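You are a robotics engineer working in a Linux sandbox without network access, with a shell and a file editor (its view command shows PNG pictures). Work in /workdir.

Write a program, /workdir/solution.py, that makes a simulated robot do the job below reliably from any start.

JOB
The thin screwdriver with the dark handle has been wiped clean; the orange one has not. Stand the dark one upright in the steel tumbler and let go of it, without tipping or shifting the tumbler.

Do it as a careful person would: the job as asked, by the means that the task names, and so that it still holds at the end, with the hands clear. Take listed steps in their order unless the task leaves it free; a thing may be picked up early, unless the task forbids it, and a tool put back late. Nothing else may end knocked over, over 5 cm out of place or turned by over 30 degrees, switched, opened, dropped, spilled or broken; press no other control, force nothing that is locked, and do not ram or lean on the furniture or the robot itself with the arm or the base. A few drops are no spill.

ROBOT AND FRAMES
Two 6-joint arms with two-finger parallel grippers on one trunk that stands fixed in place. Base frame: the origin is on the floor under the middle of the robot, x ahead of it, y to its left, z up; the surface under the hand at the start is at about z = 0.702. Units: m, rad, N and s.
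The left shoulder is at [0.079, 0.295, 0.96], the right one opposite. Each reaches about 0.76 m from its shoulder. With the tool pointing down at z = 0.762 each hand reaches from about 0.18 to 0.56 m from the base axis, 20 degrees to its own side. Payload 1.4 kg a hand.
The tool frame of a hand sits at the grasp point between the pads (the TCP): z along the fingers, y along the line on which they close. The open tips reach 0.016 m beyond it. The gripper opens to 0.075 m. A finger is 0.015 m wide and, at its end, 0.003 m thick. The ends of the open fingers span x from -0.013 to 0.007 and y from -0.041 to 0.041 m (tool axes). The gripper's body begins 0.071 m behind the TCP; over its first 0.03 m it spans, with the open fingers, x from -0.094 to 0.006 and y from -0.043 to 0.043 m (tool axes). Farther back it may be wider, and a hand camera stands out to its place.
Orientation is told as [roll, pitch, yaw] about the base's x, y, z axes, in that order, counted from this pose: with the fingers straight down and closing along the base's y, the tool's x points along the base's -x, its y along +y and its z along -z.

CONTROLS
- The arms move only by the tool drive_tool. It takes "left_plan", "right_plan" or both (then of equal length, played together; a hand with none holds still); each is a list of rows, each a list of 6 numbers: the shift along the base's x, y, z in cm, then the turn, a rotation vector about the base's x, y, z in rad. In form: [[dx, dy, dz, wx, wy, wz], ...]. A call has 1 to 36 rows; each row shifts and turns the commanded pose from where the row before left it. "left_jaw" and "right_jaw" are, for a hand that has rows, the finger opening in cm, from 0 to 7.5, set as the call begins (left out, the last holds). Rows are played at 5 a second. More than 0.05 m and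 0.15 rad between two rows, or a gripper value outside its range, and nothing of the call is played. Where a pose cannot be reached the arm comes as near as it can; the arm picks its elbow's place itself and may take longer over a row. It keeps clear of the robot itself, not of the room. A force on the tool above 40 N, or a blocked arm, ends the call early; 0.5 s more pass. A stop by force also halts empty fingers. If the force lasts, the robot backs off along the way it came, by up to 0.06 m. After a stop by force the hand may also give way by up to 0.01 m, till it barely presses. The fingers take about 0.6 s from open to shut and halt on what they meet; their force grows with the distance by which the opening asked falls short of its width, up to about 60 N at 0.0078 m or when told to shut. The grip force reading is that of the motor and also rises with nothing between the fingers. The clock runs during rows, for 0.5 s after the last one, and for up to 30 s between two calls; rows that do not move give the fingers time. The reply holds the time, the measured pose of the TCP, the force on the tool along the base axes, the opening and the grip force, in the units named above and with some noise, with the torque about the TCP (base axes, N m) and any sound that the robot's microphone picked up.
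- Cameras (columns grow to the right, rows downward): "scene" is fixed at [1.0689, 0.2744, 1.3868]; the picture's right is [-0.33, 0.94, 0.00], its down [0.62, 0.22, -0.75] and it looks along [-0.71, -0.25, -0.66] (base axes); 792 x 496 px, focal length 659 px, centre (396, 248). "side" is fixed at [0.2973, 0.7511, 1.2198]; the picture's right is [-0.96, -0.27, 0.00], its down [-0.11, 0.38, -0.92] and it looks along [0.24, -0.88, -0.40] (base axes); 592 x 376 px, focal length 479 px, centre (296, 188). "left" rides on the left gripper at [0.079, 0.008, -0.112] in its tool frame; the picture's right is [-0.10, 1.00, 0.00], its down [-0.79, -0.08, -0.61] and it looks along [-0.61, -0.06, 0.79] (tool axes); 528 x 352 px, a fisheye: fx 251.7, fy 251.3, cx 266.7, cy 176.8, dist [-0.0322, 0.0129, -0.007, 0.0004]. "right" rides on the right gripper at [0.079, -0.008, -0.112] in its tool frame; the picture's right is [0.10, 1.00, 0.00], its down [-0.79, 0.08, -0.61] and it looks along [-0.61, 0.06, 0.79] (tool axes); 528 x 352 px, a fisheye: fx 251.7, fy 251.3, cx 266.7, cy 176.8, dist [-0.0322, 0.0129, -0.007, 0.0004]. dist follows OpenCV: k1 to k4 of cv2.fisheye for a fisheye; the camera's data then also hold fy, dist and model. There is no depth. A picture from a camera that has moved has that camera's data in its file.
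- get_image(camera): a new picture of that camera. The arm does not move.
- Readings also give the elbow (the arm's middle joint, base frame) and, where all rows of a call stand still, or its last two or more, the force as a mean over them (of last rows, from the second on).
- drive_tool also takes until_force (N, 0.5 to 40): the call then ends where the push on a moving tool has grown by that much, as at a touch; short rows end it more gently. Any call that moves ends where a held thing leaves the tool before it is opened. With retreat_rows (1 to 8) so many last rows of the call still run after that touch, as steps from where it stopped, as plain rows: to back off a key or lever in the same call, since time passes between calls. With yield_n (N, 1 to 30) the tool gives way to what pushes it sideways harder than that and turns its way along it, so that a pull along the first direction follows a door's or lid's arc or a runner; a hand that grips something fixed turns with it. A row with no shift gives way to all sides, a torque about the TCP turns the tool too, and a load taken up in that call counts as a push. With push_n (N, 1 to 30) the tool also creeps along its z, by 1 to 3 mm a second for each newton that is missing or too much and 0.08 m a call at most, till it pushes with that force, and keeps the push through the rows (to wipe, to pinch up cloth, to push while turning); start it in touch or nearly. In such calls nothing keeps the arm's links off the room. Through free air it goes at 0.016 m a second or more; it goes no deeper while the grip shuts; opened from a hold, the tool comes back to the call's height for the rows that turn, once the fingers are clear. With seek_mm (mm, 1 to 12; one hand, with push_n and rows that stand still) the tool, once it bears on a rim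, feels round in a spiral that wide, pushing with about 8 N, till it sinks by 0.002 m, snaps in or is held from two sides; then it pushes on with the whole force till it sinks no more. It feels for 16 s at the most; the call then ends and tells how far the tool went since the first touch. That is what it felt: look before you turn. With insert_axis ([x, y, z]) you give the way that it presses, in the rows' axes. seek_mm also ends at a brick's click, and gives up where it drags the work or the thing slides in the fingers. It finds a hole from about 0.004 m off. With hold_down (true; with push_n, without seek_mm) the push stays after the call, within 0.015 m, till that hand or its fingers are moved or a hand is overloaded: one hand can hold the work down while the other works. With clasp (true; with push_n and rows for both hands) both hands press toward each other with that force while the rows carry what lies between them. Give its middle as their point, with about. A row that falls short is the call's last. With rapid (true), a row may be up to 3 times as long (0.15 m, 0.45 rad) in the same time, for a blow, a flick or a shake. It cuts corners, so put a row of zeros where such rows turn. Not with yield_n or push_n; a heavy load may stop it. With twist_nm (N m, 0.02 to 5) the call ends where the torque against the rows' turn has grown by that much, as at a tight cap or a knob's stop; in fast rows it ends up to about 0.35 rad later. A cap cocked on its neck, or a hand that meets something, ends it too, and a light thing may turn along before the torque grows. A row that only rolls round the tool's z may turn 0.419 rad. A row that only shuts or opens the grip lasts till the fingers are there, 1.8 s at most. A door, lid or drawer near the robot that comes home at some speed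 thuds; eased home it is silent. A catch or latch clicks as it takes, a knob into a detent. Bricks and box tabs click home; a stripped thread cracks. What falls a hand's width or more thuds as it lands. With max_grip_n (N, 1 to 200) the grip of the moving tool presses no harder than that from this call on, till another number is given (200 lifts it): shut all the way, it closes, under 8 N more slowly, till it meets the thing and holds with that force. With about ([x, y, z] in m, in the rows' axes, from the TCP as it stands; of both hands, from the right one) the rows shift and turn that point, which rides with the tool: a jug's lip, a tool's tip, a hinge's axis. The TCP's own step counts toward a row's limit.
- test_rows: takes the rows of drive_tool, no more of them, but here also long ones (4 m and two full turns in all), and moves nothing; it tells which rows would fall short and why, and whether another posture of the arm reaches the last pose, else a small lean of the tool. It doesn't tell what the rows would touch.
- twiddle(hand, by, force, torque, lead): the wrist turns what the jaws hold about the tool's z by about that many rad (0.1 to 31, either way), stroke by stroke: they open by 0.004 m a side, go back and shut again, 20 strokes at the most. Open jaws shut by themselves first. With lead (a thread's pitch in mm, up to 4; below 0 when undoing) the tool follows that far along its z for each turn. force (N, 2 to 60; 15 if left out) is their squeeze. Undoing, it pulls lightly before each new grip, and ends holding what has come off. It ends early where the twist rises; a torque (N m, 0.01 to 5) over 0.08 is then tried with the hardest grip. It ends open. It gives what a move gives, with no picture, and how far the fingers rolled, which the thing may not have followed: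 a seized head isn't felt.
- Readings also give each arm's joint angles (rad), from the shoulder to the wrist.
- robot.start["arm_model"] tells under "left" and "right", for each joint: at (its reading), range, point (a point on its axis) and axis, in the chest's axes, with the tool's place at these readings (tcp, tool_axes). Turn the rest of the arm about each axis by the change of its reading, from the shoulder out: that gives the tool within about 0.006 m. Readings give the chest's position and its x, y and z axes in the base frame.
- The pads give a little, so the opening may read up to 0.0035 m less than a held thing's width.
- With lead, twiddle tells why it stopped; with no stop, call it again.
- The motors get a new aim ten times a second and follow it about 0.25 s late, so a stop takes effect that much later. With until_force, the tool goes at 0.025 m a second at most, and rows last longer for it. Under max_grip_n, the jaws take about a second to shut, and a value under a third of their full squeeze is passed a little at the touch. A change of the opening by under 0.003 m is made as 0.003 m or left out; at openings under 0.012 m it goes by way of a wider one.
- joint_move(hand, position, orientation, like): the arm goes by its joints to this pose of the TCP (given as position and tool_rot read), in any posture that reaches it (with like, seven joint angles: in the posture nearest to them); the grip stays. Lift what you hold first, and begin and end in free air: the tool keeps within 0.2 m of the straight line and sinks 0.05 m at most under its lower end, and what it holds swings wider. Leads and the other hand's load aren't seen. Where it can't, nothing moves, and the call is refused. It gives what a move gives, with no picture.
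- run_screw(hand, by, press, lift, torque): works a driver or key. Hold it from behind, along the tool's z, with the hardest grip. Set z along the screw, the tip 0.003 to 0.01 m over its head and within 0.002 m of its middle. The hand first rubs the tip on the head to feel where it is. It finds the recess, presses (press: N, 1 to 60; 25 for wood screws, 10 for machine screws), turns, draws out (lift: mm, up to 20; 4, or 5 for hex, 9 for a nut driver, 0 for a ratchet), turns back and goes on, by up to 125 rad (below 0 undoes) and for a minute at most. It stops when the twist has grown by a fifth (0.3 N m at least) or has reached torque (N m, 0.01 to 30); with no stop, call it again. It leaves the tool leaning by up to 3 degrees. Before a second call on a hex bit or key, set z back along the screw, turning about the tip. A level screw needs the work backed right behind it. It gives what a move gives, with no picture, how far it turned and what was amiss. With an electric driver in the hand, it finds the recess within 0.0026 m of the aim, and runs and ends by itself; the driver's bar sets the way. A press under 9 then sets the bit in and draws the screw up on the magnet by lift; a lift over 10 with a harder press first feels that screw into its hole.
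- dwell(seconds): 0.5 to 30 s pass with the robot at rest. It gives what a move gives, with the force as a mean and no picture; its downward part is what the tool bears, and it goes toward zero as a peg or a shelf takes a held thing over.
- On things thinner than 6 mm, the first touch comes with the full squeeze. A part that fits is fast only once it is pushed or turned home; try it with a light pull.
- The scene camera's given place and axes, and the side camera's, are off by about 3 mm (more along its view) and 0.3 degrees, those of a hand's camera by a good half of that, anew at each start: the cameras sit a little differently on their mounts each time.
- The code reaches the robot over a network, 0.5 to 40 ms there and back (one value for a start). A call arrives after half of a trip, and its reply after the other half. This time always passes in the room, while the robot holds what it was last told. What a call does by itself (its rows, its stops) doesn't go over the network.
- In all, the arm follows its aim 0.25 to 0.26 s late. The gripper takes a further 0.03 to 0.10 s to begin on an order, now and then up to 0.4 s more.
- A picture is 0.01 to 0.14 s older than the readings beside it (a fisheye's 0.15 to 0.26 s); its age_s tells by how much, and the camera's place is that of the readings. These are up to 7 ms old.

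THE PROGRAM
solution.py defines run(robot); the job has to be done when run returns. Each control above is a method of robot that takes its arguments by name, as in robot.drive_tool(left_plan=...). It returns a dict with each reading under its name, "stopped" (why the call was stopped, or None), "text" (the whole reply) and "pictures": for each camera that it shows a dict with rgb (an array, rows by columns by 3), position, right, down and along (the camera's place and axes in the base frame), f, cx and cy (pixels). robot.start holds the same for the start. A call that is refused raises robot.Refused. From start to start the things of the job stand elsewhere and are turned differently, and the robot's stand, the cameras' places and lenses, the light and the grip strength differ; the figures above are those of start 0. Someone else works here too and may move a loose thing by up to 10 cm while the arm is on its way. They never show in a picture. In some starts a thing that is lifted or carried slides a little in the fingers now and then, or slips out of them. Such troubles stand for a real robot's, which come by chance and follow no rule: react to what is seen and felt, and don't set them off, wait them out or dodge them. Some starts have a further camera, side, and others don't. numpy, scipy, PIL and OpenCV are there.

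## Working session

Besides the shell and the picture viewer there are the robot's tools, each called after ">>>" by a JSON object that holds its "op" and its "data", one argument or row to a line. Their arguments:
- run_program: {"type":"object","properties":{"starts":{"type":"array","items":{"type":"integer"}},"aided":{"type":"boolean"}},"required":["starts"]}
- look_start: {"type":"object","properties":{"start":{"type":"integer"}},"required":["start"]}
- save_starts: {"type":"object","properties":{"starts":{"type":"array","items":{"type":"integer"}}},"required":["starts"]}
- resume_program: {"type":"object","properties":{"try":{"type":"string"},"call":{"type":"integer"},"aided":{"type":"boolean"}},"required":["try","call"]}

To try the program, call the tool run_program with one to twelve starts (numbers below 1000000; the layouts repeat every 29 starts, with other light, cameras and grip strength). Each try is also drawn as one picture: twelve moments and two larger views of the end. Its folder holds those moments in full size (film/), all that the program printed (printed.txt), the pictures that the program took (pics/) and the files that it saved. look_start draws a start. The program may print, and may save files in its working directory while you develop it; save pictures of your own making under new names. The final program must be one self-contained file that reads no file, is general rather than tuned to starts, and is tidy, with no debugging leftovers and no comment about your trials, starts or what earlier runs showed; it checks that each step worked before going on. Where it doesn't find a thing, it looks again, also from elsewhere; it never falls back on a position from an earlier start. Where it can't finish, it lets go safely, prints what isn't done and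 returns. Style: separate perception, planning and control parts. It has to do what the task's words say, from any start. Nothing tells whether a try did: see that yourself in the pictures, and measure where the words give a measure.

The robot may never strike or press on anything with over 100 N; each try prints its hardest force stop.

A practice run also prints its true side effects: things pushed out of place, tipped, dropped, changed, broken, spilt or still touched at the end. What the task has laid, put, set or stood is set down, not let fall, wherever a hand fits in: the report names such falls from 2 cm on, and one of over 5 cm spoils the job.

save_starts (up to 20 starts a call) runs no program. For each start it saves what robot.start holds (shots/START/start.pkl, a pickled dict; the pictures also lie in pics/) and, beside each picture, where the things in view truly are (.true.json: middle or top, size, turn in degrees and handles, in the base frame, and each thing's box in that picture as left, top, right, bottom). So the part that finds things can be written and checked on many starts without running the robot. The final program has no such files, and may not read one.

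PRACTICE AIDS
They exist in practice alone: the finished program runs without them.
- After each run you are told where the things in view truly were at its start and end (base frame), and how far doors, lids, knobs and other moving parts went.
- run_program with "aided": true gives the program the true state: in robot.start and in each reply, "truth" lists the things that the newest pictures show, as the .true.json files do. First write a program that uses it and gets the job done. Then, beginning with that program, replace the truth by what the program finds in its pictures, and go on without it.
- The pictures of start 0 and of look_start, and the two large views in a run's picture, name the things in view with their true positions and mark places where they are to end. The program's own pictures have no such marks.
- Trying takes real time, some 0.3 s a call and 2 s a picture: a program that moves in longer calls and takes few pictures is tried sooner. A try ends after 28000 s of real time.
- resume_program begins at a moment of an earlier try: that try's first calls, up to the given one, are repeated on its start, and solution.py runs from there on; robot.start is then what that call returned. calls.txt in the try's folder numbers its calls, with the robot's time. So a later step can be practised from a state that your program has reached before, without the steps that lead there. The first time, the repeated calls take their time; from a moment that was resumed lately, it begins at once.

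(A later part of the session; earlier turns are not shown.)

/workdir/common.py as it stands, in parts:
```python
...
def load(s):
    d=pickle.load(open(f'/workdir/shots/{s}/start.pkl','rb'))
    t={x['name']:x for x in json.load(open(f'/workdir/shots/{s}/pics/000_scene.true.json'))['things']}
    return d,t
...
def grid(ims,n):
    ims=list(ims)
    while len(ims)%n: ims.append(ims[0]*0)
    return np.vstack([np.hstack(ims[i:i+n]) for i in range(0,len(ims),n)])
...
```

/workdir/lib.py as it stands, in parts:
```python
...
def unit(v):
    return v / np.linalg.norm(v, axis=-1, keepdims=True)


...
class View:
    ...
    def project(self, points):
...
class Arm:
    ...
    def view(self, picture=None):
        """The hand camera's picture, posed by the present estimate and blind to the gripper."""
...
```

```bash
cd /workdir && cat src/c_plan.py
```

```text
# ----------------------------------------------------------------------------
# Planning
# ----------------------------------------------------------------------------

class Kinematics:
    """One arm's geometry, and a running estimate of how far it truly is from its readings."""

    JOINTS = [0, 1, 3, 4, 5, 6]
    # The posture in which every joint's axis lies along an axis of the base.
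    SQUARE = np.array([0, 0, 1, 1, 1, 0]) * np.pi / 2

    def __init__(self, start, hand):
        model = start["arm_model"][hand]
        origin, chest = np.array(start["chest position"]), np.array(start["chest axes"])
        self.limits = np.array(model["range"])[self.JOINTS]
        self.at = np.array(model["at"])[self.JOINTS]
        self.points = np.array(model["point"])[self.JOINTS] @ chest + origin
        self.axes = unit(np.array(model["axis"])[self.JOINTS] @ chest)
        self.tcp = np.array(model["tcp"]) @ chest + origin
        self.tool = Rotation.from_matrix((np.array(model["tool_axes"]) @ chest).T).as_matrix()
        self.tcp, self.tool, self.points, self.axes = self.chain(self.SQUARE)
        self.at = self.SQUARE
        # Offsets of the six joints, then the shift from the base frame to the map's frame.
        self.error = np.zeros(9)
        self.covariance = np.diag(np.array([0.015, 0.015, 0.02, 0.04, 0.04, 0.04, 0.008, 0.008, 0.005]) ** 2)

    def chain(self, joints):
        """TCP, tool axes, and each joint's point and axis, for one posture or a stack of them."""
        rotation = np.broadcast_to(np.eye(3), joints.shape[:-1] + (3, 3))
        shift = np.zeros(joints.shape[:-1] + (3,))
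        points, axes = [], []
        for i, (point, axis) in enumerate(zip(self.points, self.axes)):
            points.append(rotation @ point + shift)
            axes.append(rotation @ axis)
            rotation = rotation @ turn(axis, joints[..., i] - self.at[i])
            shift = points[-1] - rotation @ point
        return rotation @ self.tcp + shift, rotation @ self.tool, np.stack(points, -2), np.stack(axes, -2)

    def forward(self, joints):
        """As chain, but where the arm truly is at these readings."""
        tcp, tool, points, axes = self.chain(joints + self.error[:6])
        return tcp + self.error[6:], tool, points + self.error[6:], axes

    def inverse(self, tcp, tool):
        """Readings that truly bring the tool to the pose(s), elbow up; NaN where there are none."""
        base, shoulder, elbow, wrist, side, roll = self.points
        centre = roll + self.axes[5] * ((side - roll) @ self.axes[5])
        goal = tcp - self.error[6:] + tool @ (self.tool.T @ (centre - self.tcp)) - base
        azimuth = np.arctan2(goal[..., 1], goal[..., 0])
        rest = turn(UP, -azimuth) @ tool @ self.tool.T
        pitch = np.arctan2(rest[..., 0, 2], rest[..., 2, 2])
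        sway = -np.arcsin(np.clip(rest[..., 1, 2], -1, 1))
        twist = np.arctan2(rest[..., 1, 0], rest[..., 1, 1])

        def planar(vector):
            return vector[2] + 1j * vector[0]

        upper, fore = planar(elbow - shoulder), planar(wrist - elbow)
        span = (goal[..., 2] + 1j * np.hypot(goal[..., 0], goal[..., 1]) - planar(shoulder - base)
                - np.exp(1j * pitch) * planar(centre - wrist))
        cosine = (abs(span) ** 2 - abs(upper) ** 2 - abs(fore) ** 2) / (2 * abs(upper * fore))
        bend = np.arccos(np.clip(cosine, -1, 1)) - np.angle(fore / upper)
        lift = np.angle(span / (upper + np.exp(1j * bend) * fore))
        turns = np.stack([azimuth, lift, bend, wrap(pitch - lift - bend), sway, twist], -1)
        joints = self.SQUARE + turns * np.sign(self.axes.sum(1)) - self.error[:6]
        possible = (np.abs(cosine) < 0.998) & (self.slack(joints).min(-1) > 0.02)
        return np.where(possible[..., None], joints, np.nan)

    def slack(self, joints):
        return np.minimum(joints - self.limits[:, 0], self.limits[:, 1] - joints)

    def strain(self, joints):
        """A cost for postures near a joint's limit or near full stretch."""
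        near_limit = (np.maximum(0.25 - self.slack(joints), 0) / 0.2) ** 2
        return near_limit.sum(-1) + (np.maximum(0.9 - joints[..., 2], 0) / 0.45) ** 2

    def learn(self, joints, true_tcp, true_tool):
        """Take in a measured pose of the tool (an iterated Kalman update)."""
        prior = self.error
        covariance = self.covariance + np.diag(np.repeat([0.008, 0.0015], [6, 3]) ** 2)
        noise = np.diag(np.repeat([0.0006, 0.002], 3) ** 2)
        for _ in range(3):
            tcp, tool, points, axes = self.forward(joints)
            slope = np.block([[np.cross(axes, tcp - points).T, np.eye(3)], [axes.T, np.zeros((3, 3))]])
            miss = np.r_[true_tcp - tcp, rotation_vector(true_tool @ tool.T)]
            gain = covariance @ slope.T @ np.linalg.inv(slope @ covariance @ slope.T + noise)
            self.error = prior + gain @ (miss + slope @ (self.error - prior))
        self.covariance = covariance - gain @ slope @ covariance


@dataclass
class Held:
    """The screwdriver in the tool frame: the end of its handle and its direction to the tip."""
    butt: np.ndarray
    direction: np.ndarray

    @classmethod
    def of(cls, lying, tcp, tool):
        """Just gripped where it lay; the pads have drawn it into the plane between them."""
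        in_plane = np.array([1.0, 0.0, 1.0])
        return cls(in_plane * ((lying.point(0.0) - tcp) @ tool), unit(in_plane * (heading(lying.yaw) @ tool)))

    def point(self, from_butt):
        return self.butt + np.multiply.outer(from_butt, self.direction)


def hand_spheres(opening, held=None):
    """Spheres (x, y, z, radius in the tool frame) round the hand and what it holds."""
    half = opening / 2
    finger = np.array([(-0.001, half + 0.002, 0.011, 0.006), (-0.006, half + 0.004, -0.008, 0.012),
                       (-0.012, half + 0.008, -0.032, 0.018), (-0.008, half + 0.01, -0.056, 0.016),
                       (-0.045, half + 0.01, -0.056, 0.017), (-0.085, half + 0.01, -0.062, 0.012),
                       (-0.016, 0.024, -0.08, 0.025), (-0.072, 0.024, -0.085, 0.026)])
    motor = [(-0.044, 0, z, 0.033) for z in (-0.11, -0.14, -0.17, -0.2)]
    camera = [(0.02, 0, -0.122, 0.012), (0.05, 0, -0.122, 0.012), (0.085, 0, -0.122, 0.022)]
    spheres = [finger, finger * [1, -1, 1, 1], motor, camera]
    if held is not None:
        spheres.append(np.c_[held.point(np.linspace(0.005, DRIVER_LENGTH, 7)), [0.008] * 4 + [0.004] * 3])
    return np.vstack(spheres)


def arm_spheres(kinematics, joints, hand):
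    """Centres and radii of spheres round the arm, then round the hand, for a stack of postures."""
    tcp, tool, points, axes = kinematics.forward(joints)
    shoulder, elbow, wrist, side = (points[:, i] for i in (1, 2, 3, 4))
    outward = axes[:, 4] * np.sign(kinematics.axes[4, 0])
    links = [shoulder + part * (elbow - shoulder) for part in (0.5, 0.75, 1)]
    links += [elbow + part * (wrist - elbow) for part in (0.2, 0.4, 0.6, 0.8, 1)] + [side + 0.022 * outward]
    centres = np.concatenate([np.stack(links, 1), tcp[:, None] + hand[:, :3] @ tool.transpose(0, 2, 1)], 1)
    return centres, np.r_[[0.05] * 7, 0.042, 0.04, hand[:, 3]]


def corner_distance(*gaps):
    """Signed distance to a box-like solid, from the gaps along directions square to one another."""
    gaps = np.stack(np.broadcast_arrays(*gaps))
    return np.linalg.norm(np.maximum(gaps, 0), axis=0) + np.minimum(gaps.max(0), 0)


@dataclass
class Space:
    """What one arm has to keep clear of."""
    kinematics: Kinematics
    world: World
    other_arm: tuple

    def gaps(self, centres):
        """Distance from each centre to the nearest obstacle other than the table, less a margin."""
        x, y, z = np.moveaxis(centres, -1, 0)
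        gaps = [corner_distance(x - 0.16, np.abs(y) - 0.43, np.abs(z - 0.838) - 0.03) - 0.012]
        if self.world.rim is not None:
            aside = np.hypot(x - self.world.rim[0], y - self.world.rim[1])
            gaps.append(corner_distance(aside - TUMBLER_RADIUS, z - RIM_Z) - 0.008)
        ahead = self.world.lap_table.ahead(centres)
        gaps.append(corner_distance(ahead - 0.025, np.abs(z - LAP_TABLE_Z + 0.018) - 0.02) - 0.008)
        gaps.append(corner_distance(ahead + 0.06, z - LAP_TABLE_Z - 0.04))
        for point in self.world.orange:
            gaps.append(np.linalg.norm(centres - point, axis=-1) - 0.014)
        if self.other_arm is not None:
            gaps.append((cdist(centres.reshape(-1, 3), self.other_arm[0]) - self.other_arm[1])
                        .min(1).reshape(z.shape) - 0.02)
        return np.min(gaps, 0)

    def clearance(self, joints, hand, at_table=False):
        """For each posture, the room left round the arm, and a cost for reaching low over unknown ground."""
        centres, radii = arm_spheres(self.kinematics, joints, hand)
        height = centres[..., 2] - radii - TABLE_Z
        room = (self.gaps(centres) - radii).min(1)
        room = np.minimum(room, height.min(1) + (0.03 if at_table else 0.0))
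        unknown = np.clip(radii - self.world.cloth.depth_inside(centres), 0, 0.05) * (height < 0.12)
        return room, unknown.max(1) / 0.05

    def cost(self, joints, hand, at_table=False):
        """How awkward or tight each posture is; infinite where it cannot be taken."""
        cost = np.full(len(joints), np.inf)
        valid = np.isfinite(joints).all(1)
        if valid.any():
            room, unknown = self.clearance(joints[valid], hand, at_table)
            tight = 3 * (np.maximum(0.025 - room, 0) / 0.025) ** 2
            cost[valid] = np.where(room < 0, np.inf, self.kinematics.strain(joints[valid]) + tight + 0.5 * unknown)
        return cost


JOINT_WEIGHTS = np.array([1.0, 1.0, 0.8, 0.5, 0.4, 0.25])


def joint_distance(a, b):
    return np.linalg.norm((a - b) * JOINT_WEIGHTS, axis=-1)


def plan_path(space, start, goal, opening, held=None):
    """Postures to pass through from start to goal, as short and as clear as can be found; or None."""
    hand = hand_spheres(opening, held)
    parts = np.linspace(0, 1, 14)[:, None]
    ends, _ = space.clearance(np.array([start, goal]), hand)
    least = min(0.0, ends.min() - 0.002)
    wanted = np.clip(ends, 0.0, 0.03)
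    random = np.random.default_rng(0)
    limits = space.kinematics.limits

    def rate(routes):
        legs = routes[:, :-1, None] + parts * np.diff(routes, axis=1)[:, :, None]
        joints = legs.reshape(-1, 6)
        room = space.clearance(joints, hand)[0].reshape(len(routes), -1)
        ample = np.minimum(0.03, np.minimum(wanted[0] + 0.15 * joint_distance(joints, start),
                                            wanted[1] + 0.15 * joint_distance(joints, goal)))
        cost = 60 * np.maximum(ample.reshape(room.shape) - room, 0).max(1)
        if held is not None:
            tcp, tool, _, _ = space.kinematics.forward(joints)
            over_table = space.world.cloth.depth_inside(tcp + tool @ held.point(0.05)).reshape(room.shape)
            cost += 10 * np.maximum(0.04 - over_table, 0).mean(1)
        cost += joint_distance(routes[:, 1:], routes[:, :-1]).sum(1)
        return np.where(room.min(1) < least, 100 - 100 * room.min(1), cost)

    best = start + np.linspace(0, 1, 4)[:, None] * (goal - start)
    best_cost = rate(best[None])[0]
    for spread in (0.15, 0.4, 0.25, 0.6, 0.2, 0.1, 0.05):
        if best_cost < joint_distance(start, goal) + 0.15:
            break
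        routes = np.repeat(best[None], 120, 0)
        routes[:, 1:3] += spread * (0.8 * random.normal(size=(120, 1, 6)) + 0.4 * random.normal(size=(120, 2, 6)))
        routes[:, 1:3] = np.clip(routes[:, 1:3], np.maximum(limits[:, 0] + 0.1, [-9, -9, 0.5, -9, -9, -9]),
                                 limits[:, 1] - 0.1)
        costs = rate(routes)
        if costs.min() < best_cost:
            best, best_cost = routes[costs.argmin()], costs.min()
    return best if best_cost < 100 else None


def pitched_tool(azimuth, pitch):
    """Tool axes with the fingers raised from straight down by pitch, toward the azimuth."""
    return turn(UP, azimuth) @ turn(np.array([0.0, -1.0, 0.0]), pitch) @ TOOL_DOWN


def combinations(*ranges):
    return [values.ravel() for values in np.meshgrid(*ranges, indexing="ij")]


CAMERA_IN_TOOL = np.array([0.079, 0.0, -0.112])


def aim_camera(tool, target, distance, slant):
    """The TCP from which the camera sees the target at this distance, slant off the tool's z."""
    sight = np.stack([-np.sin(slant), np.zeros_like(slant), np.cos(slant)], -1)
    return target - (tool @ (CAMERA_IN_TOOL + np.asarray(distance)[..., None] * sight)[..., None])[..., 0]


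def azimuth_from(kinematics, point):
    offset = point - kinematics.points[0]
    return np.arctan2(offset[1], offset[0])


def plan_survey(space, start, target):
    """A posture above all things on the table from which the camera looks down at the target."""
    swing, pitch, distance = combinations(np.radians(np.arange(-60, 61, 20)), np.radians(np.arange(-10, 51, 10)),
                                          np.arange(0.3, 0.56, 0.04))
    tool = pitched_tool(azimuth_from(space.kinematics, target) + swing, pitch)
    tcp = aim_camera(tool, target, distance, np.radians(16) + 0 * pitch)
    joints = space.kinematics.inverse(tcp, tool)
    lowest = RIM_Z + 0.07 if space.world.lap_table.found else LAP_TABLE_Z + 0.04
    cost = space.cost(joints, hand_spheres(OPEN)) + np.where(tcp[:, 2] < lowest, np.inf, 0)
    cost += 4 * distance + np.abs(pitch) + 0.3 * np.abs(swing) + 0.3 * np.nan_to_num(joint_distance(joints, start))
    return joints[cost.argmin()], cost.min()


OPEN = 0.075
GRASP_OPENING = 0.04
PINCH_FROM_BUTT = 0.02


@dataclass
class Grip:
    """A pose of the tool on the lying screwdriver, in a frame at its middle with x toward its tip."""
    tcp: np.ndarray
    tool: np.ndarray
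    cost: float

    @classmethod
    def of(cls, lean, roll, tip_on_camera_side, from_butt):
        """The fingers lean toward the tip by lean and are rolled about the handle by roll."""
        tool = turn(heading(0.0), roll) @ pitched_tool(0.0, lean)
        if tip_on_camera_side:
            tool = tool @ turn(UP, np.pi)
        corners = np.array(list(itertools.product((-0.005, 0.005), (-0.011, 0.011), (0.016,))))
        depth = (AXIS_Z - TABLE_Z + (corners @ tool[2]).min()) / tool[2, 2]
        tcp = (from_butt - DRIVER_LENGTH / 2) * heading(0.0) - depth * tool[:, 2]
        return cls(tcp, tool, (roll / np.radians(12)) ** 2)

    def pose(self, middle, yaw):
        spin = turn(UP, yaw)
        return middle + spin @ self.tcp, spin @ self.tool

    def held(self):
        return Held(self.tool.T @ (-DRIVER_LENGTH / 2 * heading(0.0) - self.tcp), self.tool[0].copy())


# With these grips the screwdriver can be stood up: its tip ends down and the camera clear of the table.
STANDING_GRIPS = [Grip.of(np.radians(lean), np.radians(roll), True, PINCH_FROM_BUTT)
                  for lean in (10, 15, 20, 25, 30) for roll in (0, -10, 10)]
# These only serve to lay it down again in a better direction.
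TURNING_GRIPS = [Grip.of(np.radians(lean), np.radians(roll), side, 0.03)
                 for side, leans in ((True, range(-40, 31, 10)), (False, range(-30, 41, 10)))
                 for lean in leans for roll in (0, -10, 10, -20, 20)]


def grip_cost(space, grip, middle, yaw):
    """The cost of taking this grip on screwdrivers lying at a stack of places."""
    tcp, tool = grip.pose(middle, yaw)
    hand = hand_spheres(GRASP_OPENING)
    low = space.cost(space.kinematics.inverse(tcp, tool), hand, at_table=True)
    high = space.cost(space.kinematics.inverse(tcp + LIFT * UP, tool), hand)
    return grip.cost + np.maximum(low, high)


LIFT = 0.04


def plan_close_look(space, grip, lying):
    """A posture with the tool turned as for the grip, from which the whole screwdriver is seen."""
    tcp, tool = grip.pose(lying.middle, lying.yaw)
    distance, slant = combinations(np.arange(0.2, 0.31, 0.02), np.radians(np.arange(8, 37, 4)))
    places = aim_camera(tool, lying.middle, distance, slant)
    joints = space.kinematics.inverse(places, np.broadcast_to(tool, (len(places), 3, 3)))
    cost = space.cost(joints, hand_spheres(OPEN)) + 10 * np.linalg.norm(places - tcp, axis=1)
    cost += ((slant - np.radians(18)) / np.radians(10)) ** 2 + np.where(places[:, 2] < tcp[2] + LIFT, np.inf, 0)
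    if np.isfinite(cost.min()):
        return joints[cost.argmin()]
    return space.kinematics.inverse(tcp + LIFT * UP, tool)


@dataclass
class Placement:
    """The tool's pose with the tip on the tumbler's floor, and how far to rise to clear the rim."""
    tcp: np.ndarray
    tool: np.ndarray
    cost: float
    RISE = RIM_Z - TUMBLER_FLOOR_Z + 0.025


def plan_placement(space, held):
    """Stand the tip a little off the tumbler's middle, the handle leaning that way on one finger.

    The opening finger then lowers the handle on to the rim; a free fall would kick the tip away.
    """
    swing, side = combinations(np.radians(np.arange(-50, 51, 10)), [-1.0, 1.0])
    azimuth = azimuth_from(space.kinematics, space.world.rim) + swing
    sideways = side[:, None] * heading(azimuth + np.pi / 2)
    lean = np.arctan2(held.direction[2], held.direction[0])
    tool = pitched_tool(azimuth, np.pi / 2 - lean)
    wanted = unit(-UP - np.tan(RELEASE_LEAN) * sideways)
    tool = Rotation.from_rotvec(np.cross(tool @ held.direction, wanted)).as_matrix() @ tool
    tcp = np.r_[space.world.rim[:2], TUMBLER_FLOOR_Z] + TIP_OFFSET * sideways - tool @ held.point(DRIVER_LENGTH)
    hand = hand_spheres(RELEASE_OPENING)
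    away_from_rim = hand[hand[:, 2] < -0.04]
    low = space.cost(space.kinematics.inverse(tcp, tool), away_from_rim)
    high = space.cost(space.kinematics.inverse(tcp + Placement.RISE * UP, tool), hand)
    cost = np.maximum(low, high) + swing ** 2 + ((lean - np.radians(22)) / np.radians(15)) ** 2
    best = cost.argmin()
    return Placement(tcp[best], tool[best], cost[best])


RELEASE_OPENING = 0.065
RELEASE_LEAN = np.radians(5)
TIP_OFFSET = 0.012


def plan_tumbler_look(space, held, placement):
    """A posture close to the one above the tumbler, from which the camera sees the rim and the cloth."""
    azimuth = np.arctan2(placement.tool[1, 2], placement.tool[0, 2])
    swing, pitch, distance, slant = combinations(np.radians([0, -15, 15, -30, 30]), np.radians(np.arange(25, 61, 5)),
                                                 np.arange(0.2, 0.41, 0.025), np.radians([14, 18, 22]))
    tool = pitched_tool(azimuth + swing, pitch)
    tcp = aim_camera(tool, space.world.rim, distance, slant)
    joints = space.kinematics.inverse(tcp, tool)
    cost = space.cost(joints, hand_spheres(0.02, held)) + 8 * distance + 2 * np.abs(swing)
    cost += ((pitch - np.radians(42)) / np.radians(15)) ** 2 + ((pitch + slant - np.radians(55)) / np.radians(15)) ** 2
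    return joints[cost.argmin()] if np.isfinite(cost.min()) else None


@dataclass
class Pick:
    """Which hand takes the screwdriver and how; with a spot, it is only laid down there."""
    hand: str
    grip: Grip
    cost: float
    spot: Lying = None


def free_spots(space):
    """Places and directions in which the screwdriver may be laid, well inside the table and clear."""
    grid = level_grid(WORK_CENTRE, AXIS_Z, 0.4, 0.04).reshape(-1, 3)
    grid = grid[space.world.cloth.depth_inside(grid) > 0.03]
    index, yaw = combinations(np.arange(len(grid)), np.radians(np.arange(0, 360, 15)))
    along = grid[index, None] + np.linspace(-0.07, 0.07, 5)[:, None] * heading(yaw)[:, None]
    room = np.minimum(replace(space, other_arm=None).gaps(along), space.world.cloth.depth_inside(along)).min(1)
    room = np.minimum(room, space.world.lap_table.ahead(along).min(1) - 0.05)
    free = room > 0.015
    return grid[index][free], yaw[free], 2 * (np.maximum(0.06 - room[free], 0) / 0.045) ** 2


def plan_pick(spaces, lying, turning_cost=3.0):
    """The best way to go on: a grip that lets it be stood up, or else one to lay it better first."""
    here = lying.middle[None], np.array([lying.yaw])
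    standing = [(hand, grip, plan_placement(space, grip.held()).cost)
                for hand, space in spaces.items() for grip in STANDING_GRIPS]
    standing = [option for option in standing if np.isfinite(option[2])]
    picks = [Pick(hand, grip, cost + grip_cost(spaces[hand], grip, *here)[0]) for hand, grip, cost in standing]
    if not picks:
        return None
    best = min(picks, key=lambda pick: pick.cost)
    if best.cost > turning_cost + min(cost for _, _, cost in standing):
        middles, yaws, afterwards = free_spots(spaces[best.hand])
        afterwards += np.min([cost + grip_cost(spaces[hand], grip, middles, yaws)
                              for hand, grip, cost in standing if grip.cost == 0], 0)
        afterwards += 3 * np.linalg.norm(middles - lying.middle, axis=1) + 0.2 * np.abs(wrap(yaws - lying.yaw))
        first = [Pick(hand, grip, grip_cost(space, grip, *here)[0] + 2 * (1 + grip.tool[2, 2]))
                 for hand, space in spaces.items() for grip in TURNING_GRIPS]
        for pick in sorted(first, key=lambda pick: pick.cost)[:14]:
            costs = pick.cost + turning_cost + afterwards + grip_cost(spaces[pick.hand], pick.grip, middles, yaws)
            if len(costs) and costs.min() < best.cost:
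                best = replace(pick, cost=costs.min(), spot=Lying(middles[costs.argmin()], yaws[costs.argmin()]))
    return best if np.isfinite(best.cost) else None


def plan_park(space, start):
    """A posture out to the arm's own side, high above the table."""
    side = np.sign(space.kinematics.points[0, 1])
    azimuth, radius, z = combinations(side * np.radians([20, 35, 50]), [0.2, 0.25], [1.03, 1.08])
    tcp = space.kinematics.points[0] * [1, 1, 0] + radius[:, None] * heading(azimuth) + z[:, None] * UP
    joints = space.kinematics.inverse(tcp, pitched_tool(azimuth, np.radians(15)))
    cost = space.cost(joints, hand_spheres(OPEN)) + np.abs(side * azimuth - np.radians(35))
    return joints[(cost + 0.1 * np.nan_to_num(joint_distance(joints, start))).argmin()]
```

```bash
cd /workdir && cat src/d_ctrl.py src/e_job.py devwrap.py dev.sh build.sh
```

```text
# ----------------------------------------------------------------------------
# Control
# ----------------------------------------------------------------------------

class Setback(Exception):
    """A step did not work; the job takes stock and tries again."""


class Arm:
    """Drives one arm and its gripper. The two arms share the robot's newest readings."""

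    ROW_TIME = 0.2

    def __init__(self, robot, hand, readings):
        self.robot, self.hand, self.readings = robot, hand, readings
        self.kinematics = Kinematics(robot.start, hand)

    @property
    def joints(self):
        return np.array(self.readings[f"{self.hand}_joint angles"])[Kinematics.JOINTS]

    @property
    def opening(self):
        return self.readings[f"{self.hand}_grip_width"]

    def read_pose(self):
        tool = Rotation.from_euler("xyz", self.readings[f"{self.hand}_tool_rot"]).as_matrix() @ TOOL_DOWN
        return np.array(self.readings[f"{self.hand}_position"]), tool

    def true_pose(self):
        return self.kinematics.forward(self.joints)[:2]

    def play(self, rows, **options):
        for first in range(0, len(rows), 36):
            plan = {f"{self.hand}_plan": np.asarray(rows[first:first + 36], float).tolist()}
            try:
                reply = self.robot.drive_tool(**plan, **options)
            except self.robot.Refused as refusal:
                raise Setback(f"the {self.hand} arm's move was refused: {refusal}") from refusal
            self.readings.update(reply)
            if reply["stopped"]:
                raise Setback(f"the {self.hand} arm was stopped: {reply['stopped']}")

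    def rest(self):
        """Wait till the arm has stopped swinging."""
        for _ in range(8):
            before = self.read_pose()[0]
            self.play(np.zeros((1, 6)))
            if np.linalg.norm(self.read_pose()[0] - before) < 0.0006:
                return

    def follow(self, postures, speed):
        """Move through a fine sequence of postures, starting and ending gently."""
        tcps, tools, _, _ = self.kinematics.chain(postures)
        shifts = np.linalg.norm(np.diff(tcps, axis=0), axis=1)
        turns = np.linalg.norm(rotation_vector(tools[1:] @ tools[:-1].transpose(0, 2, 1)), axis=1)
        bends = np.abs(np.diff(postures, axis=0)).max(1)
        progress = np.r_[0, np.cumsum(np.maximum(shifts, 0.22 * np.maximum(turns, bends)) + 1e-9)]
        count = int(np.ceil(progress[-1] / (speed * self.ROW_TIME))) + 2
        steps = np.minimum(np.minimum(np.arange(1, count + 1), np.arange(count, 0, -1)), 3)
        stations = progress[-1] * np.r_[0, np.cumsum(steps)] / steps.sum()
        joints = np.stack([np.interp(stations, progress, angles) for angles in postures.T], -1)
        tcps, tools, _, _ = self.kinematics.chain(joints)
        rows = np.c_[100 * np.diff(tcps, axis=0), rotation_vector(tools[1:] @ tools[:-1].transpose(0, 2, 1))]
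        self.play(np.vstack([rows, np.zeros(6)]))
        self.rest()

    def settle(self, joints, tolerance):
        """Work off the lag of the soft joints, till the readings are those of this posture."""
        goal_tcp, goal_tool, _, _ = self.kinematics.chain(joints)
        for _ in range(4):
            tcp, tool = self.read_pose()
            shift, spin = goal_tcp - tcp, rotation_vector(goal_tool @ tool.T)
            if np.linalg.norm(shift) > 0.045 or np.linalg.norm(spin) > 0.16:
                raise Setback(f"the {self.hand} arm did not get where it was sent")
            if max(np.linalg.norm(shift * [1, 1, 0.5]), 0.12 * np.linalg.norm(spin)) < tolerance:
                return
            self.play([0.4 * np.r_[100 * shift, spin]] * 2 + [np.zeros(6)] * 2)

    def travel(self, route, speed=0.14, tolerance=0.005):
        """Go along straight legs in joint space."""
        parts = np.linspace(0, 1, 20)[:, None]
        self.follow(np.vstack([a + parts * (b - a) for a, b in zip(route, route[1:])]), speed)
        self.settle(route[-1], tolerance)

    def slide(self, tcp, tool, speed=0.06, tolerance=0.005):
        """Go along a straight line to a true pose, or as far along it as the arm reaches."""
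        from_tcp, from_tool = self.true_pose()
        parts = np.linspace(0, 1, 16)[1:, None]
        tools = Rotation.from_rotvec(parts * rotation_vector(tool @ from_tool.T)).as_matrix() @ from_tool
        postures = self.kinematics.inverse(from_tcp + parts * (tcp - from_tcp), tools)
        postures = postures[np.isfinite(postures).all(1)]
        if not len(postures):
            raise Setback(f"the {self.hand} arm cannot reach its goal")
        self.follow(np.vstack([self.joints, postures]), speed)
        self.settle(postures[-1], tolerance)

    def rise(self, height, **options):
        tcp, tool = self.true_pose()
        self.slide(tcp + height * UP, tool, **options)

    def step(self, tcp, tool, drop):
        """Go down by drop, steering for the plumb line of the pose; returns how far it truly sank."""
        from_tcp, from_tool = self.true_pose()
        shift = np.r_[0.5 * (tcp - from_tcp)[:2], -drop]
        spin = 0.5 * rotation_vector(tool @ from_tool.T)
        count = int(np.ceil(np.linalg.norm(shift) / 0.006))
        self.play([np.r_[100 * shift, spin] / count] * count + [np.zeros(6)])
        return from_tcp[2] - self.true_pose()[0][2]

    def lower(self, tcp, tool, until):
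        """Lower the tool toward the pose till it touches something, or is within until of its height.

        The soft arm shows a touch by falling behind its command, but so does friction at the
        start of a move. Returns how far the command went beyond a touch, or None without one.
        """
        behind, moving = 0.0, False
        while (height := self.true_pose()[0][2] - tcp[2]) > until:
            drop = np.clip(min(0.5 * (height - 0.006), height - until + 0.001), 0.003, 0.02)
            sank = self.step(tcp, tool, drop)
            note("      step %.1f drop %.1f sank %.1f" % (1000 * height, 1000 * drop, 1000 * sank), self.readings[f"{self.hand}_force"][2])
            if sank > 0.65 * drop:
                behind, moving = 0.0, True
                continue
            behind += drop - sank
            if behind > (0.03 if not moving else 0.0038 if height < 0.012 else 0.01) and sank < 0.4 * drop:
                return behind
        return None

    def touch_down(self, tcp, tool):
        """Bring the tool lightly down on a surface that it should meet at this pose."""
        behind = self.lower(tcp, tool, until=-0.016)
        if behind is None:
            raise Setback(f"the {self.hand} hand felt nothing where it should touch down")
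        self.play([[0, 0, 100 * behind, 0, 0, 0], np.zeros(6)])

    def unload(self):
        """Ease upward till the tool just begins to rise."""
        low = self.read_pose()[0][2]
        for _ in range(10):
            self.play([[0, 0, 0.25, 0, 0, 0], np.zeros(6)])
            if self.read_pose()[0][2] > low + 0.0007:
                return

    def set_jaws(self, opening, rows=3):
        self.play(np.zeros((rows, 6)), **{f"{self.hand}_jaw": 100 * opening})

    def grips_handle(self):
        return 0.007 < self.opening < 0.021

    def view(self, picture=None):
        """The hand camera's picture, posed by the present estimate and blind to the gripper."""
        picture = picture or self.robot.get_image(camera=self.hand)["pictures"][self.hand]
        view = View(picture)
        (read_tcp, read_tool), (tcp, tool) = self.read_pose(), self.true_pose()
        correction = tool @ read_tool.T
        view.position, view.axes = tcp + correction @ (view.position - read_tcp), correction @ view.axes
        return view.without(*[tcp + solid @ tool.T for solid in gripper_solids(self.opening)])

    def look(self, cloth, picture=None):
        """A picture whose pose is corrected on the cloth, which corrects the arm's too; or None."""
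        view = self.view(picture)
        registered = cloth.register(view)
        if registered is not None:
            tcp, tool = self.true_pose()
            correction = registered.axes @ view.axes.T
            self.kinematics.learn(self.joints, registered.position + correction @ (tcp - view.position),
                                  correction @ tool)
        return registered


class Job:
    """The order of the steps, and the checks between them."""

    def __init__(self, robot):
        self.robot = robot
        readings = dict(robot.start)
        self.arms = {hand: Arm(robot, hand, readings) for hand in HANDS}
        pictures = robot.start["pictures"]
        self.fixed = {"scene": View(pictures["scene"])}
        self.world = World(self.fixed["scene"])
        views = [arm.look(self.world.cloth, pictures[hand]) for hand, arm in self.arms.items()]
        views = [view for view in views if view is not None]
        for view in views:
            self.world.extend_maps(view)
        side = self.world.cloth.register(View(pictures["side"])) if "side" in pictures else None
        if side is not None:
            self.fixed["side"] = side
            self.world.extend_maps(side)
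        self.first_views = list(self.fixed.values()) + views
        self.parked = set()

    def space(self, hand, with_other_arm=True):
        other = self.arms[HANDS[1 - HANDS.index(hand)]]
        centres, radii = arm_spheres(other.kinematics, other.joints[None], hand_spheres(OPEN))
        return Space(self.arms[hand].kinematics, self.world, (centres[0], radii) if with_other_arm else None)

    def go(self, arm, goal, held=None, **options):
        route = None
        if goal is not None and np.isfinite(goal).all():
            route = plan_path(self.space(arm.hand), arm.joints, goal, arm.opening, held)
        if route is None:
            raise Setback(f"no clear way for the {arm.hand} arm")
        self.parked.discard(arm.hand)
        arm.travel(route, **options)

    def park(self, hand):
        if hand not in self.parked:
            arm = self.arms[hand]
            self.go(arm, plan_park(self.space(hand), arm.joints), tolerance=0.02)
            self.parked.add(hand)

    def take_arm(self, hand):
        self.park(HANDS[1 - HANDS.index(hand)])
        return self.arms[hand]

    def fixed_views(self):
        views = []
        for name, view in self.fixed.items():
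            views.append(copy.copy(view))
            views[-1].rgb = View(self.robot.get_image(camera=name)["pictures"][name]).rgb
        return views

    def do(self):
        world = self.world
        world.spot_tumbler(self.first_views[:len(self.fixed)])
        world.spot_orange(self.first_views)
        found = [world.spot_driver(v) for v in self.first_views]
        found = [f for f in found if f]
        lying = max(found, key=lambda f: f.score)
        for attempt in range(4):
            pick = plan_pick({hand: self.space(hand, False) for hand in HANDS}, lying)
            note("pick", pick.hand, pick.cost, np.degrees(np.arcsin(pick.grip.tool[0, 2])), pick.spot, lying)
            arm = self.take_arm(pick.hand)
            arm.set_jaws(OPEN, 1)
            self.go(arm, plan_close_look(self.space(arm.hand), pick.grip, lying))
            view = arm.look(world.cloth)
            seen = world.spot_driver(view, lying.middle, 0.22)
            note("close", seen)
            if seen is None:
                world.spot_tumbler(self.fixed_views())
                lying = world.spot_driver(self.fixed_views()[0])
                continue
            moved = np.linalg.norm(seen.middle - lying.middle) > 0.015
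            lying = seen
            if moved:
                continue
            tcp, tool = pick.grip.pose(lying.middle, lying.yaw)
            arm.set_jaws(GRASP_OPENING, 1)
            self.go(arm, arm.kinematics.inverse(tcp + 0.03 * UP, tool), speed=0.08, tolerance=0.003)
            view = arm.look(world.cloth)
            seen = world.spot_driver(view, lying.middle, 0.13)
            note("last", seen)
            if seen is not None:
                lying = seen
            tcp, tool = pick.grip.pose(lying.middle, lying.yaw)
            arm.touch_down(tcp, tool)
            arm.look(world.cloth)
            note("at grasp", (arm.true_pose()[0] - tcp) * 1000)
            arm.set_jaws(0, 5)
            note("width", arm.opening)
            if not arm.grips_handle():
                raise Setback("missed")
            arm.look(world.cloth)
            held = Held.of(lying, *arm.true_pose())
            note("held", held, pick.grip.held())
            arm.rise(LIFT)
            arm.look(world.cloth)
            self.fixed_views()
            if pick.spot is not None:
                tcp, tool = pick.grip.pose(pick.spot.middle, pick.spot.yaw)
                self.go(arm, arm.kinematics.inverse(tcp + LIFT * UP, tool), held, speed=0.1)
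                arm.look(world.cloth)
                arm.touch_down(tcp, tool)
                arm.set_jaws(GRASP_OPENING)
                arm.rise(LIFT)
                lying = pick.spot
                continue
            placement = plan_placement(self.space(arm.hand), held)
            self.go(arm, plan_tumbler_look(self.space(arm.hand), held, placement), held, speed=0.1)
            view = arm.look(world.cloth)
            old = world.rim
            note("tumbler look", view is not None and find_tumbler(view, lambda p: p[..., 0] > 0, world.rim, 0.18), old)
            if view is not None:
                world.spot_tumbler([view], world.rim, 0.18)
            placement = plan_placement(self.space(arm.hand), held)
            self.go(arm, arm.kinematics.inverse(placement.tcp + placement.RISE * UP, placement.tool), held,
                    speed=0.08, tolerance=0.003)
            self.fixed_views()
            arm.view()
            note("touched", arm.lower(placement.tcp, placement.tool, 0.06))
            arm.view()
            note("touched", arm.lower(placement.tcp, placement.tool, 0.03))
            arm.view()
            arm.touch_down(placement.tcp, placement.tool)
            note("at floor", (arm.true_pose()[0] - placement.tcp) * 1000)
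            arm.unload()
            self.fixed_views()
            arm.view()
            for opening in (0.019, 0.025, 0.031, 0.037, 0.044, RELEASE_OPENING):
                arm.set_jaws(opening, 1)
            arm.view()
            arm.rise(0.08)
            self.go(arm, plan_tumbler_look(self.space(arm.hand), None, placement))
            arm.look(world.cloth)
            self.fixed_views()
            return


def note(*what):
    print(*what)


def run(robot):
    Job(robot).do()


import pickle as _pickle, traceback as _tb
_run = run
def run(robot):
    np.set_printoptions(precision=3, suppress=True, linewidth=200)
    out = open("notes.txt", "w")
    log = [("start", {}, robot.start)]
    class Proxy:
        start = robot.start
        Refused = robot.Refused
        def __getattr__(self, name):
            def call(**kw):
                r = getattr(robot, name)(**kw)
                log.append((name, kw, r))
                if name == "drive_tool" and (r["stopped"] or "short" in r["text"] or "sound" in r["text"]):
                    print("  #%d" % (len(log) - 1), [l for l in r["text"].split("\n") if not l.startswith(("left_", "right_", "chest"))], file=out)
                return r
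            return call
    global note
    def note(*a):
        print("#%d" % (len(log) - 1), *a, file=out)
    _look = Arm.look
    def look(self, cloth, picture=None):
        before = self.true_pose()
        v = _look(self, cloth, picture)
        after = self.true_pose()
        note("   look", self.hand, "FAILED" if v is None else (np.round((after[0] - before[0]) * 1000, 1), np.round(np.degrees(rotation_vector(after[1] @ before[1].T)), 1)))
        est.append((len(log) - 1, self.hand, self.kinematics.error.copy(), None if v is None else (v.position, v.axes)))
        return v
    est = []
    Arm.look = look
    try:
        _run(Proxy())
    except Exception:
        print(_tb.format_exc()[-300:]); print(_tb.format_exc(), file=out)
    finally:
        Arm.look = _look
        out.close()
        _pickle.dump((log, est), open("log.pkl", "wb"))
cd /workdir; sh build.sh; cat lib.py devwrap.py > solution.py
cat /workdir/src/[a-z]_*.py > /workdir/${1:-lib.py}
```

```bash
cd /workdir && cat common.py states.py show.py && ls runs && ls view | head -50
```

```text
import pickle,json,numpy as np,cv2
TZ=0.702
def load(s):
    d=pickle.load(open(f'/workdir/shots/{s}/start.pkl','rb'))
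    t={x['name']:x for x in json.load(open(f'/workdir/shots/{s}/pics/000_scene.true.json'))['things']}
    return d,t
def proj(p,P):
    R=np.array([p['right'],p['down'],p['along']]); q=(np.asarray(P)-p['position'])@R.T
    if p.get('model')=='fisheye':
        r=np.hypot(q[...,0],q[...,1])+1e-12; th=np.arctan2(r,q[...,2]); k=p['dist']
        td=th*(1+k[0]*th**2+k[1]*th**4+k[2]*th**6+k[3]*th**8)
        return np.stack([p['cx']+p['f']*td*q[...,0]/r,p['cy']+p['fy']*td*q[...,1]/r],-1)
    return np.stack([p['cx']+p['f']*q[...,0]/q[...,2],p['cy']+p['f']*q[...,1]/q[...,2]],-1)
def sample(p,P,interp=cv2.INTER_CUBIC):
    uv=proj(p,P).astype(np.float32)
    return cv2.remap(p['rgb'],uv[...,0],uv[...,1],interp)
def patch(p,c,yaw,L=0.1,W=0.03,res=0.0005,z=None):
    a=np.arange(-L,L,res); b=np.arange(-W,W,res); A,B=np.meshgrid(a,b)
    d=np.array([np.cos(yaw),np.sin(yaw),0]); n=np.array([np.sin(yaw),-np.cos(yaw),0])
    c=np.array(c,float)
    if z is not None: c[2]=z
    return sample(p,c+A[...,None]*d+B[...,None]*n)
def grid(ims,n):
    ims=list(ims)
    while len(ims)%n: ims.append(ims[0]*0)
    return np.vstack([np.hstack(ims[i:i+n]) for i in range(0,len(ims),n)])
def hand_view(pic,r,h):
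    import lib
    v=lib.View(pic)
    if h in ('left','right'):
        R=lib.Rotation.from_euler('xyz',r[h+'_tool_rot']).as_matrix()@lib.TOOL_DOWN
        v=v.without(*[np.array(r[h+'_position'])+c@R.T for c in lib.gripper_solids(r[h+'_grip_width'])])
    return v
def cached(s):
    import lib
    d,t=load(s); P,depth=pickle.load(open(f'/workdir/cache/{s}.pkl','rb')); V={}
    for k,(p,a) in P.items():
        V[k]=hand_view(d['pictures'][k],d,k); V[k].position=p; V[k].axes=a
    m=lib.ClothMap(V['scene']); m.depth=depth
    return d,t,V,m
"""collect hand views while holding / after release, with estimated tool pose, rim and held pose"""
import glob,pickle,numpy as np,lib,cv2,sys,re
items=[]
for f in sorted(glob.glob('runs/012_*/log.pkl')):
    log,est=pickle.load(open(f,'rb'))[:2]
    txt=open(f.replace('log.pkl','notes.txt')).read()
    num=lambda s: np.array([float(x) for x in s.split(',')])
    m=re.findall(r'#(\d+) held Held\(butt=array\(\[(.*?)\]\), direction=array\(\[(.*?)\]',txt)[-1]
    c0=int(m[0]); held=(num(m[1]),lib.unit(num(m[2])))
    rim=num(re.findall(r'tumbler look \(array\(\[(.*?)\]',txt)[-1])
    K={h:lib.Kinematics(log[0][2],h) for h in lib.HANDS}
    h=est[-1][1]; seq=[]; fixed=[]
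    for i,(n,kw,r) in enumerate(log):
        for c,hh,e,_ in est:
            if c<=i: K[hh].error=e
        if n!='get_image': R=r; continue
        if kw['camera']=='scene' and i>len(log)-4: fixed.append(lib.View(r['pictures']['scene']))
        if kw['camera']!=h or i<c0: continue
        tcp,tool,_,_=K[h].forward(np.array(R[h+'_joint angles'])[K[h].JOINTS])
        rt=np.array(R[h+'_position']); rR=lib.Rotation.from_euler('xyz',R[h+'_tool_rot']).as_matrix()@lib.TOOL_DOWN
        v=lib.View(r['pictures'][h]); C=tool@rR.T; v.position,v.axes=tcp+C@(v.position-rt),C@v.axes
        seq.append(dict(i=i,view=v,tcp=tcp,tool=tool,w=R[h+'_grip_width']))
    items.append(dict(run=f.split('/')[1],seq=seq,held=held,rim=rim,scene=fixed[-1],first=lib.View(log[0][2]['pictures']['scene'])))
pickle.dump(items,open('cache/states.pkl','wb')); print([len(x['seq']) for x in items])
import sys,glob,cv2,numpy as np
from common import grid
run=sys.argv[1]; pat=sys.argv[2:]
fs=sorted(f for p in pat for f in glob.glob(f'runs/{run}/pics/{p}.png'))
ims=[]
for f in fs:
    im=cv2.imread(f); im=cv2.resize(im,(528,352),interpolation=cv2.INTER_AREA); cv2.putText(im,f.split('/')[-1][:-4],(4,16),0,0.55,(0,255,255),1); ims.append(im)
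cv2.imwrite('view/show.png',grid(ims,3)); print(len(fs))
003_start20
004_start2
005_start0
005_start1
005_start10
005_start11
005_start12
005_start3
005_start4
005_start5
005_start6
005_start7
005_start8
005_start9
006_start4
007_start2
008_start2
009_start2
010_start2
011_start1013
011_start1014
011_start1015
011_start1016
011_start1017
011_start1018
011_start1019
011_start1020
011_start1021
011_start1022
011_start1023
011_start1024
012_start2010
012_start2011
012_start2012
012_start2013
012_start2014
012_start2015
012_start2016
012_start2017
012_start2018
012_start2019
012_start2020
012_start2021
a.png
close.png
m1.png
m2.png
m3.png
ortho.png
show.png
```

```bash
cd /workdir && cat > v_states.py <<'E'
import pickle,sys,lib,cv2,numpy as np
from common import grid
S=pickle.load(open('cache/states.pkl','rb'))
k=int(sys.argv[1]); s=S[k]
ims=[]
for j,q in enumerate(s['seq']):
    im=q['view'].rgb[...,::-1].copy(); cv2.putText(im,f"{s['run']} {j} #{q['i']}",(4,16),0,0.55,(0,255,255),1); ims.append(im)
cv2.imwrite('view/a.png',grid(ims,3))
E
python v_states.py 3
```

```text
(no output)
```

View /workdir/view/a.png

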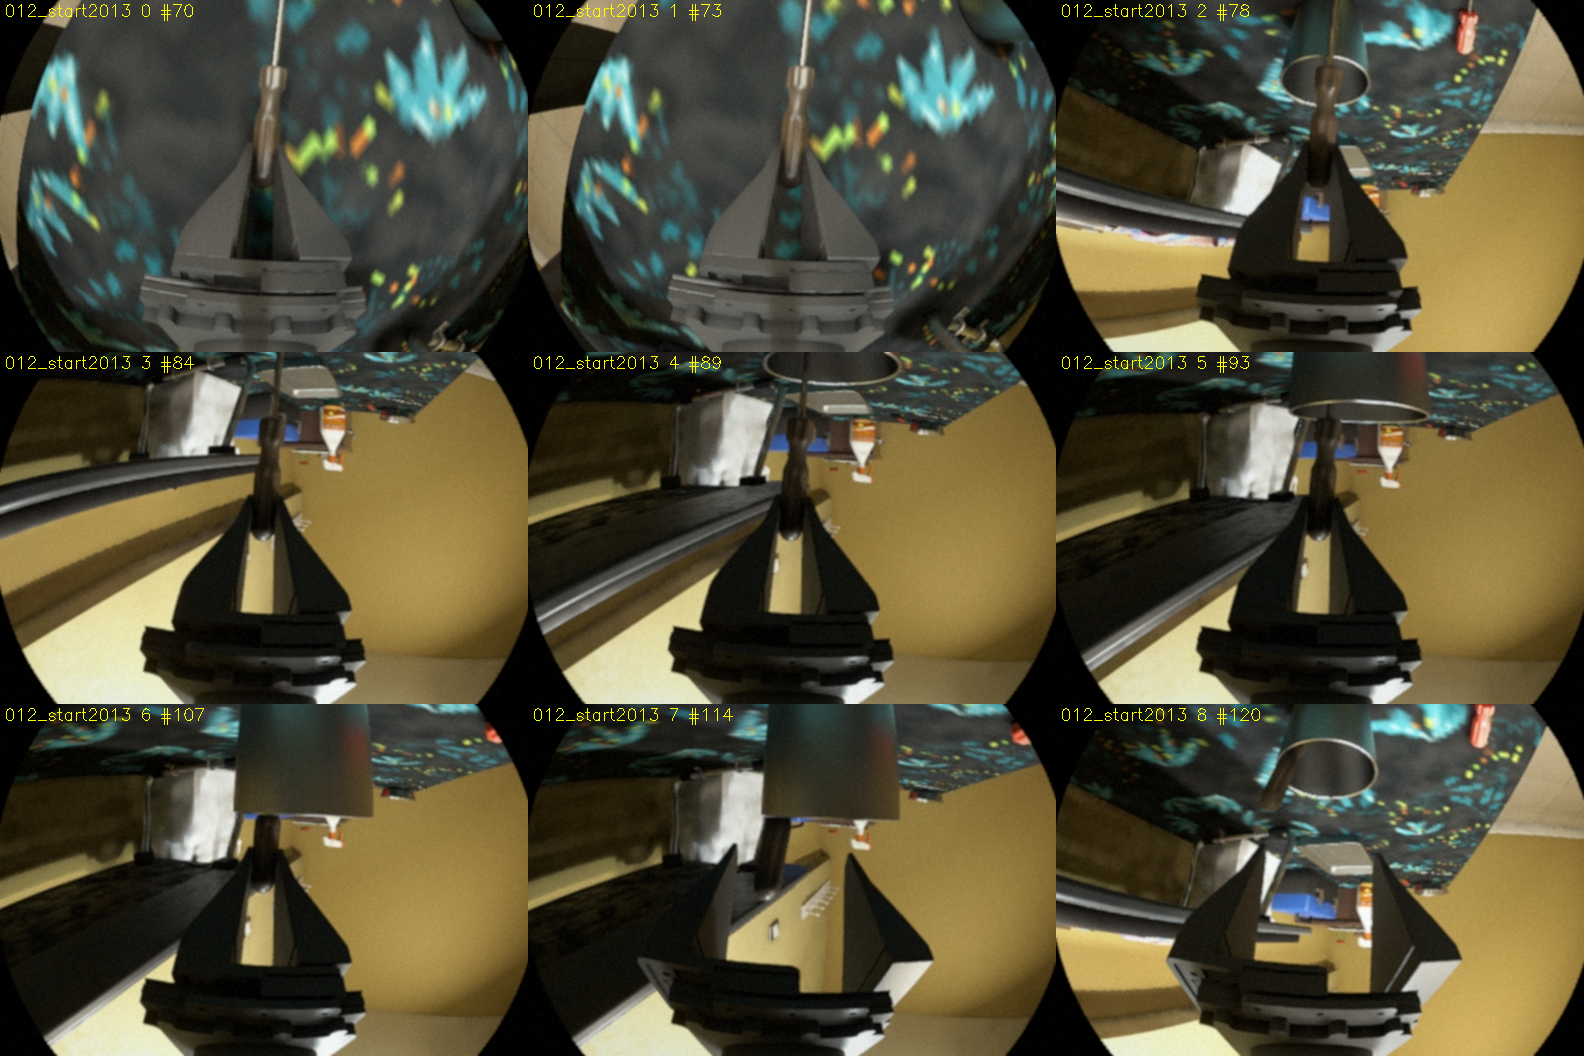

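```bash
cd /workdir && cat hover.py inhand.py && cat > edge_dev.py <<'E'
from lib import *

class Edges:
    """How clearly a picture shows an edge at each pixel, and which way that edge runs."""

    def __init__(self, view, blur=0.8, floor=2.0):
        self.view = view
        down, right = np.gradient(cv2.GaussianBlur(view.rgb.astype(np.float32), (0, 0), blur), axis=(0, 1))
        grain = np.stack([(down ** 2 - right ** 2).mean(-1), -2 * (right * down).mean(-1)], -1)
        strongest_near = cv2.dilate((right ** 2 + down ** 2).mean(-1), np.ones((5, 5)))
        self.grain = grain * (view.usable / (strongest_near + floor ** 2))[..., None]

    def support(self, lines):
        """For each piece of the lines (rows of points in space), from -1 to 1, how well an edge runs along it."""
        pixels = np.clip(self.view.project(lines), -9, 9999)
        middles = (pixels[..., 1:, :] + pixels[..., :-1, :]) / 2
        x, y = np.moveaxis(unit(np.diff(pixels, axis=-2) + 1e-9), -1, 0)
        grain = [map_coordinates(part, [middles[..., 1], middles[..., 0]], order=1) for part in np.moveaxis(self.grain, -1, 0)]
        return grain[0] * (x * x - y * y) + grain[1] * 2 * x * y

from scipy.ndimage import map_coordinates
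PROFILE = 0.001 * np.array([(0, 0), (0.5, 2.6), (2, 5), (4.5, 6.7), (7.3, 7.3), (14, 7.3), (21, 7.3), (28, 7.3), (33, 7.3), (38, 7.3), (42, 7.1), (45, 6.3), (48, 5.4), (51, 5.2), (54, 5.5), (58, 6.8), (61, 7), (64, 7), (67, 7), (70, 7), (72, 6), (72, 4), (72, 1.6), (80,1.6), (90,1.6), (100,1.6), (110,1.6)])

def silhouette(origin, direction, profile, eye):
    """The two sides of a turned shape, or of a stack of them, as seen from the eye."""
    axis = origin[..., None, :] + profile[:, :1] * direction[..., None, :]
    across = profile[:, 1:] * unit(np.cross(direction[..., None, :], axis - eye))
    return np.stack([axis + across, axis - across], -3)
E
cat > v_fit.py <<'E'
import pickle,sys,cv2,numpy as np
from edge_dev import *
from common import grid
S=pickle.load(open('cache/states.pkl','rb'))
ims=[]
for s in S[:4]:
  for j in (-8,-7,-6,-5,-4):
    q=s['seq'][j]; v=q['view']; b,d=s['held']
    L=silhouette(q['tcp']+q['tool']@b,q['tool']@d,PROFILE,v.position)
    Z=4; x0,y0=225,20
    im=cv2.resize(v.rgb[y0:y0+190,x0:x0+80,::-1],None,fx=Z,fy=Z,interpolation=cv2.INTER_CUBIC)
    im=(255*(im/255.)**0.7).astype(np.uint8)
    for p in v.project(L).reshape(-1,2): cv2.circle(im,tuple(np.rint((p-[x0,y0]+.5)*Z-.5).astype(int).tolist()),1,(0,255,0),-1)
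    ims.append(im)
cv2.imwrite('view/a.png',grid(ims[:10],5))
E
python v_fit.py
```

```text
"""collect hover states: scene view + hand view + estimated tool pose + truth"""
import glob,pickle,numpy as np,lib,cv2,sys
from common import *
items=[]
for f in sorted(glob.glob('runs/00[45]_*/log.pkl')+glob.glob('runs/011_*/log.pkl')):
    log,est=pickle.load(open(f,'rb'))[:2]
    K={h:lib.Kinematics(log[0][2],h) for h in lib.HANDS}
    h=est[-1][1]; scene=None
    for i,(n,kw,r) in enumerate(log):
        for c,hh,e,_ in est:
            if c<=i: K[hh].error=e
        if n!='get_image': R=r; continue
        if kw['camera']=='scene': scene=(i,lib.View(r['pictures']['scene'])); continue
        if kw['camera']!=h: continue
        d={x['name']:x for x in r['truth']}; s=d.get('thin screwdriver')
        if s is None or s['centre'][2]<0.72: continue
        q=np.array(R[h+'_joint angles'])[K[h].JOINTS]
        tcp,tool,_,_=K[h].forward(q)
        rt=np.array(R[h+'_position']); rR=lib.Rotation.from_euler('xyz',R[h+'_tool_rot']).as_matrix()@lib.TOOL_DOWN
        v=lib.View(r['pictures'][h]); C=tool@rR.T; v.position,v.axes=tcp+C@(v.position-rt),C@v.axes
        items.append(dict(run=f.split('/')[1],i=i,view=v,scene=scene[1] if scene and scene[0]>i-3 else None,tcp=tcp,tool=tool,w=R[h+'_grip_width'],truth=d,first=lib.View(log[0][2]['pictures']['scene'])))
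pickle.dump(items,open('cache/hover.pkl','wb')); print(len(items))
import sys,glob,pickle,numpy as np,lib
np.set_printoptions(precision=1,suppress=True,linewidth=200)
for f in sorted(glob.glob(f'runs/{sys.argv[1]}/log.pkl')):
    log,est=pickle.load(open(f,'rb'))[:2]
    K={h:lib.Kinematics(log[0][2],h) for h in lib.HANDS}
    out=[];last=None;end=None;moves=[];prev={}
    for i,(n,kw,r) in enumerate(log):
        for c,h,e,_ in est:
            if c<=i: K[h].error=e
        t=r.get('truth')
        if t is None: continue
        d={x['name']:x for x in t}
        for k in ('steel tumbler','short screwdriver'):
            if k in d:
                c=np.array(d[k]['centre'])
                if k in prev and np.linalg.norm(c-prev[k])>0.0025: moves.append((i,k,(c-prev[k])*1000))
                prev[k]=c
        if 'thin screwdriver' not in d: continue
        s=d['thin screwdriver']; end=s
        if n!='drive_tool': continue
        for h in lib.HANDS:
            if 0.007<r[h+'_grip_width']<0.021:
                tcp,tool,_,_=K[h].forward(np.array(r[h+'_joint angles'])[K[h].JOINTS])
                p=tool.T@(np.array(s['centre'])-tcp)*1000
                if last is None or np.linalg.norm(p-last)>6: out.append((i,p)); last=p
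    H=end['foot_top_z'][1]-end['foot_top_z'][0]
    print(f.split('/')[1],'foot',end['foot_top_z'],'lean~%.0f'%np.degrees(np.arccos(min(1,(end['centre'][2]-end['foot_top_z'][0]-0.0015*(0.7805-end['centre'][2])**.5*22)/0.0700))),moves,' '.join(f'{i}:{p}' for i,p in out))
```

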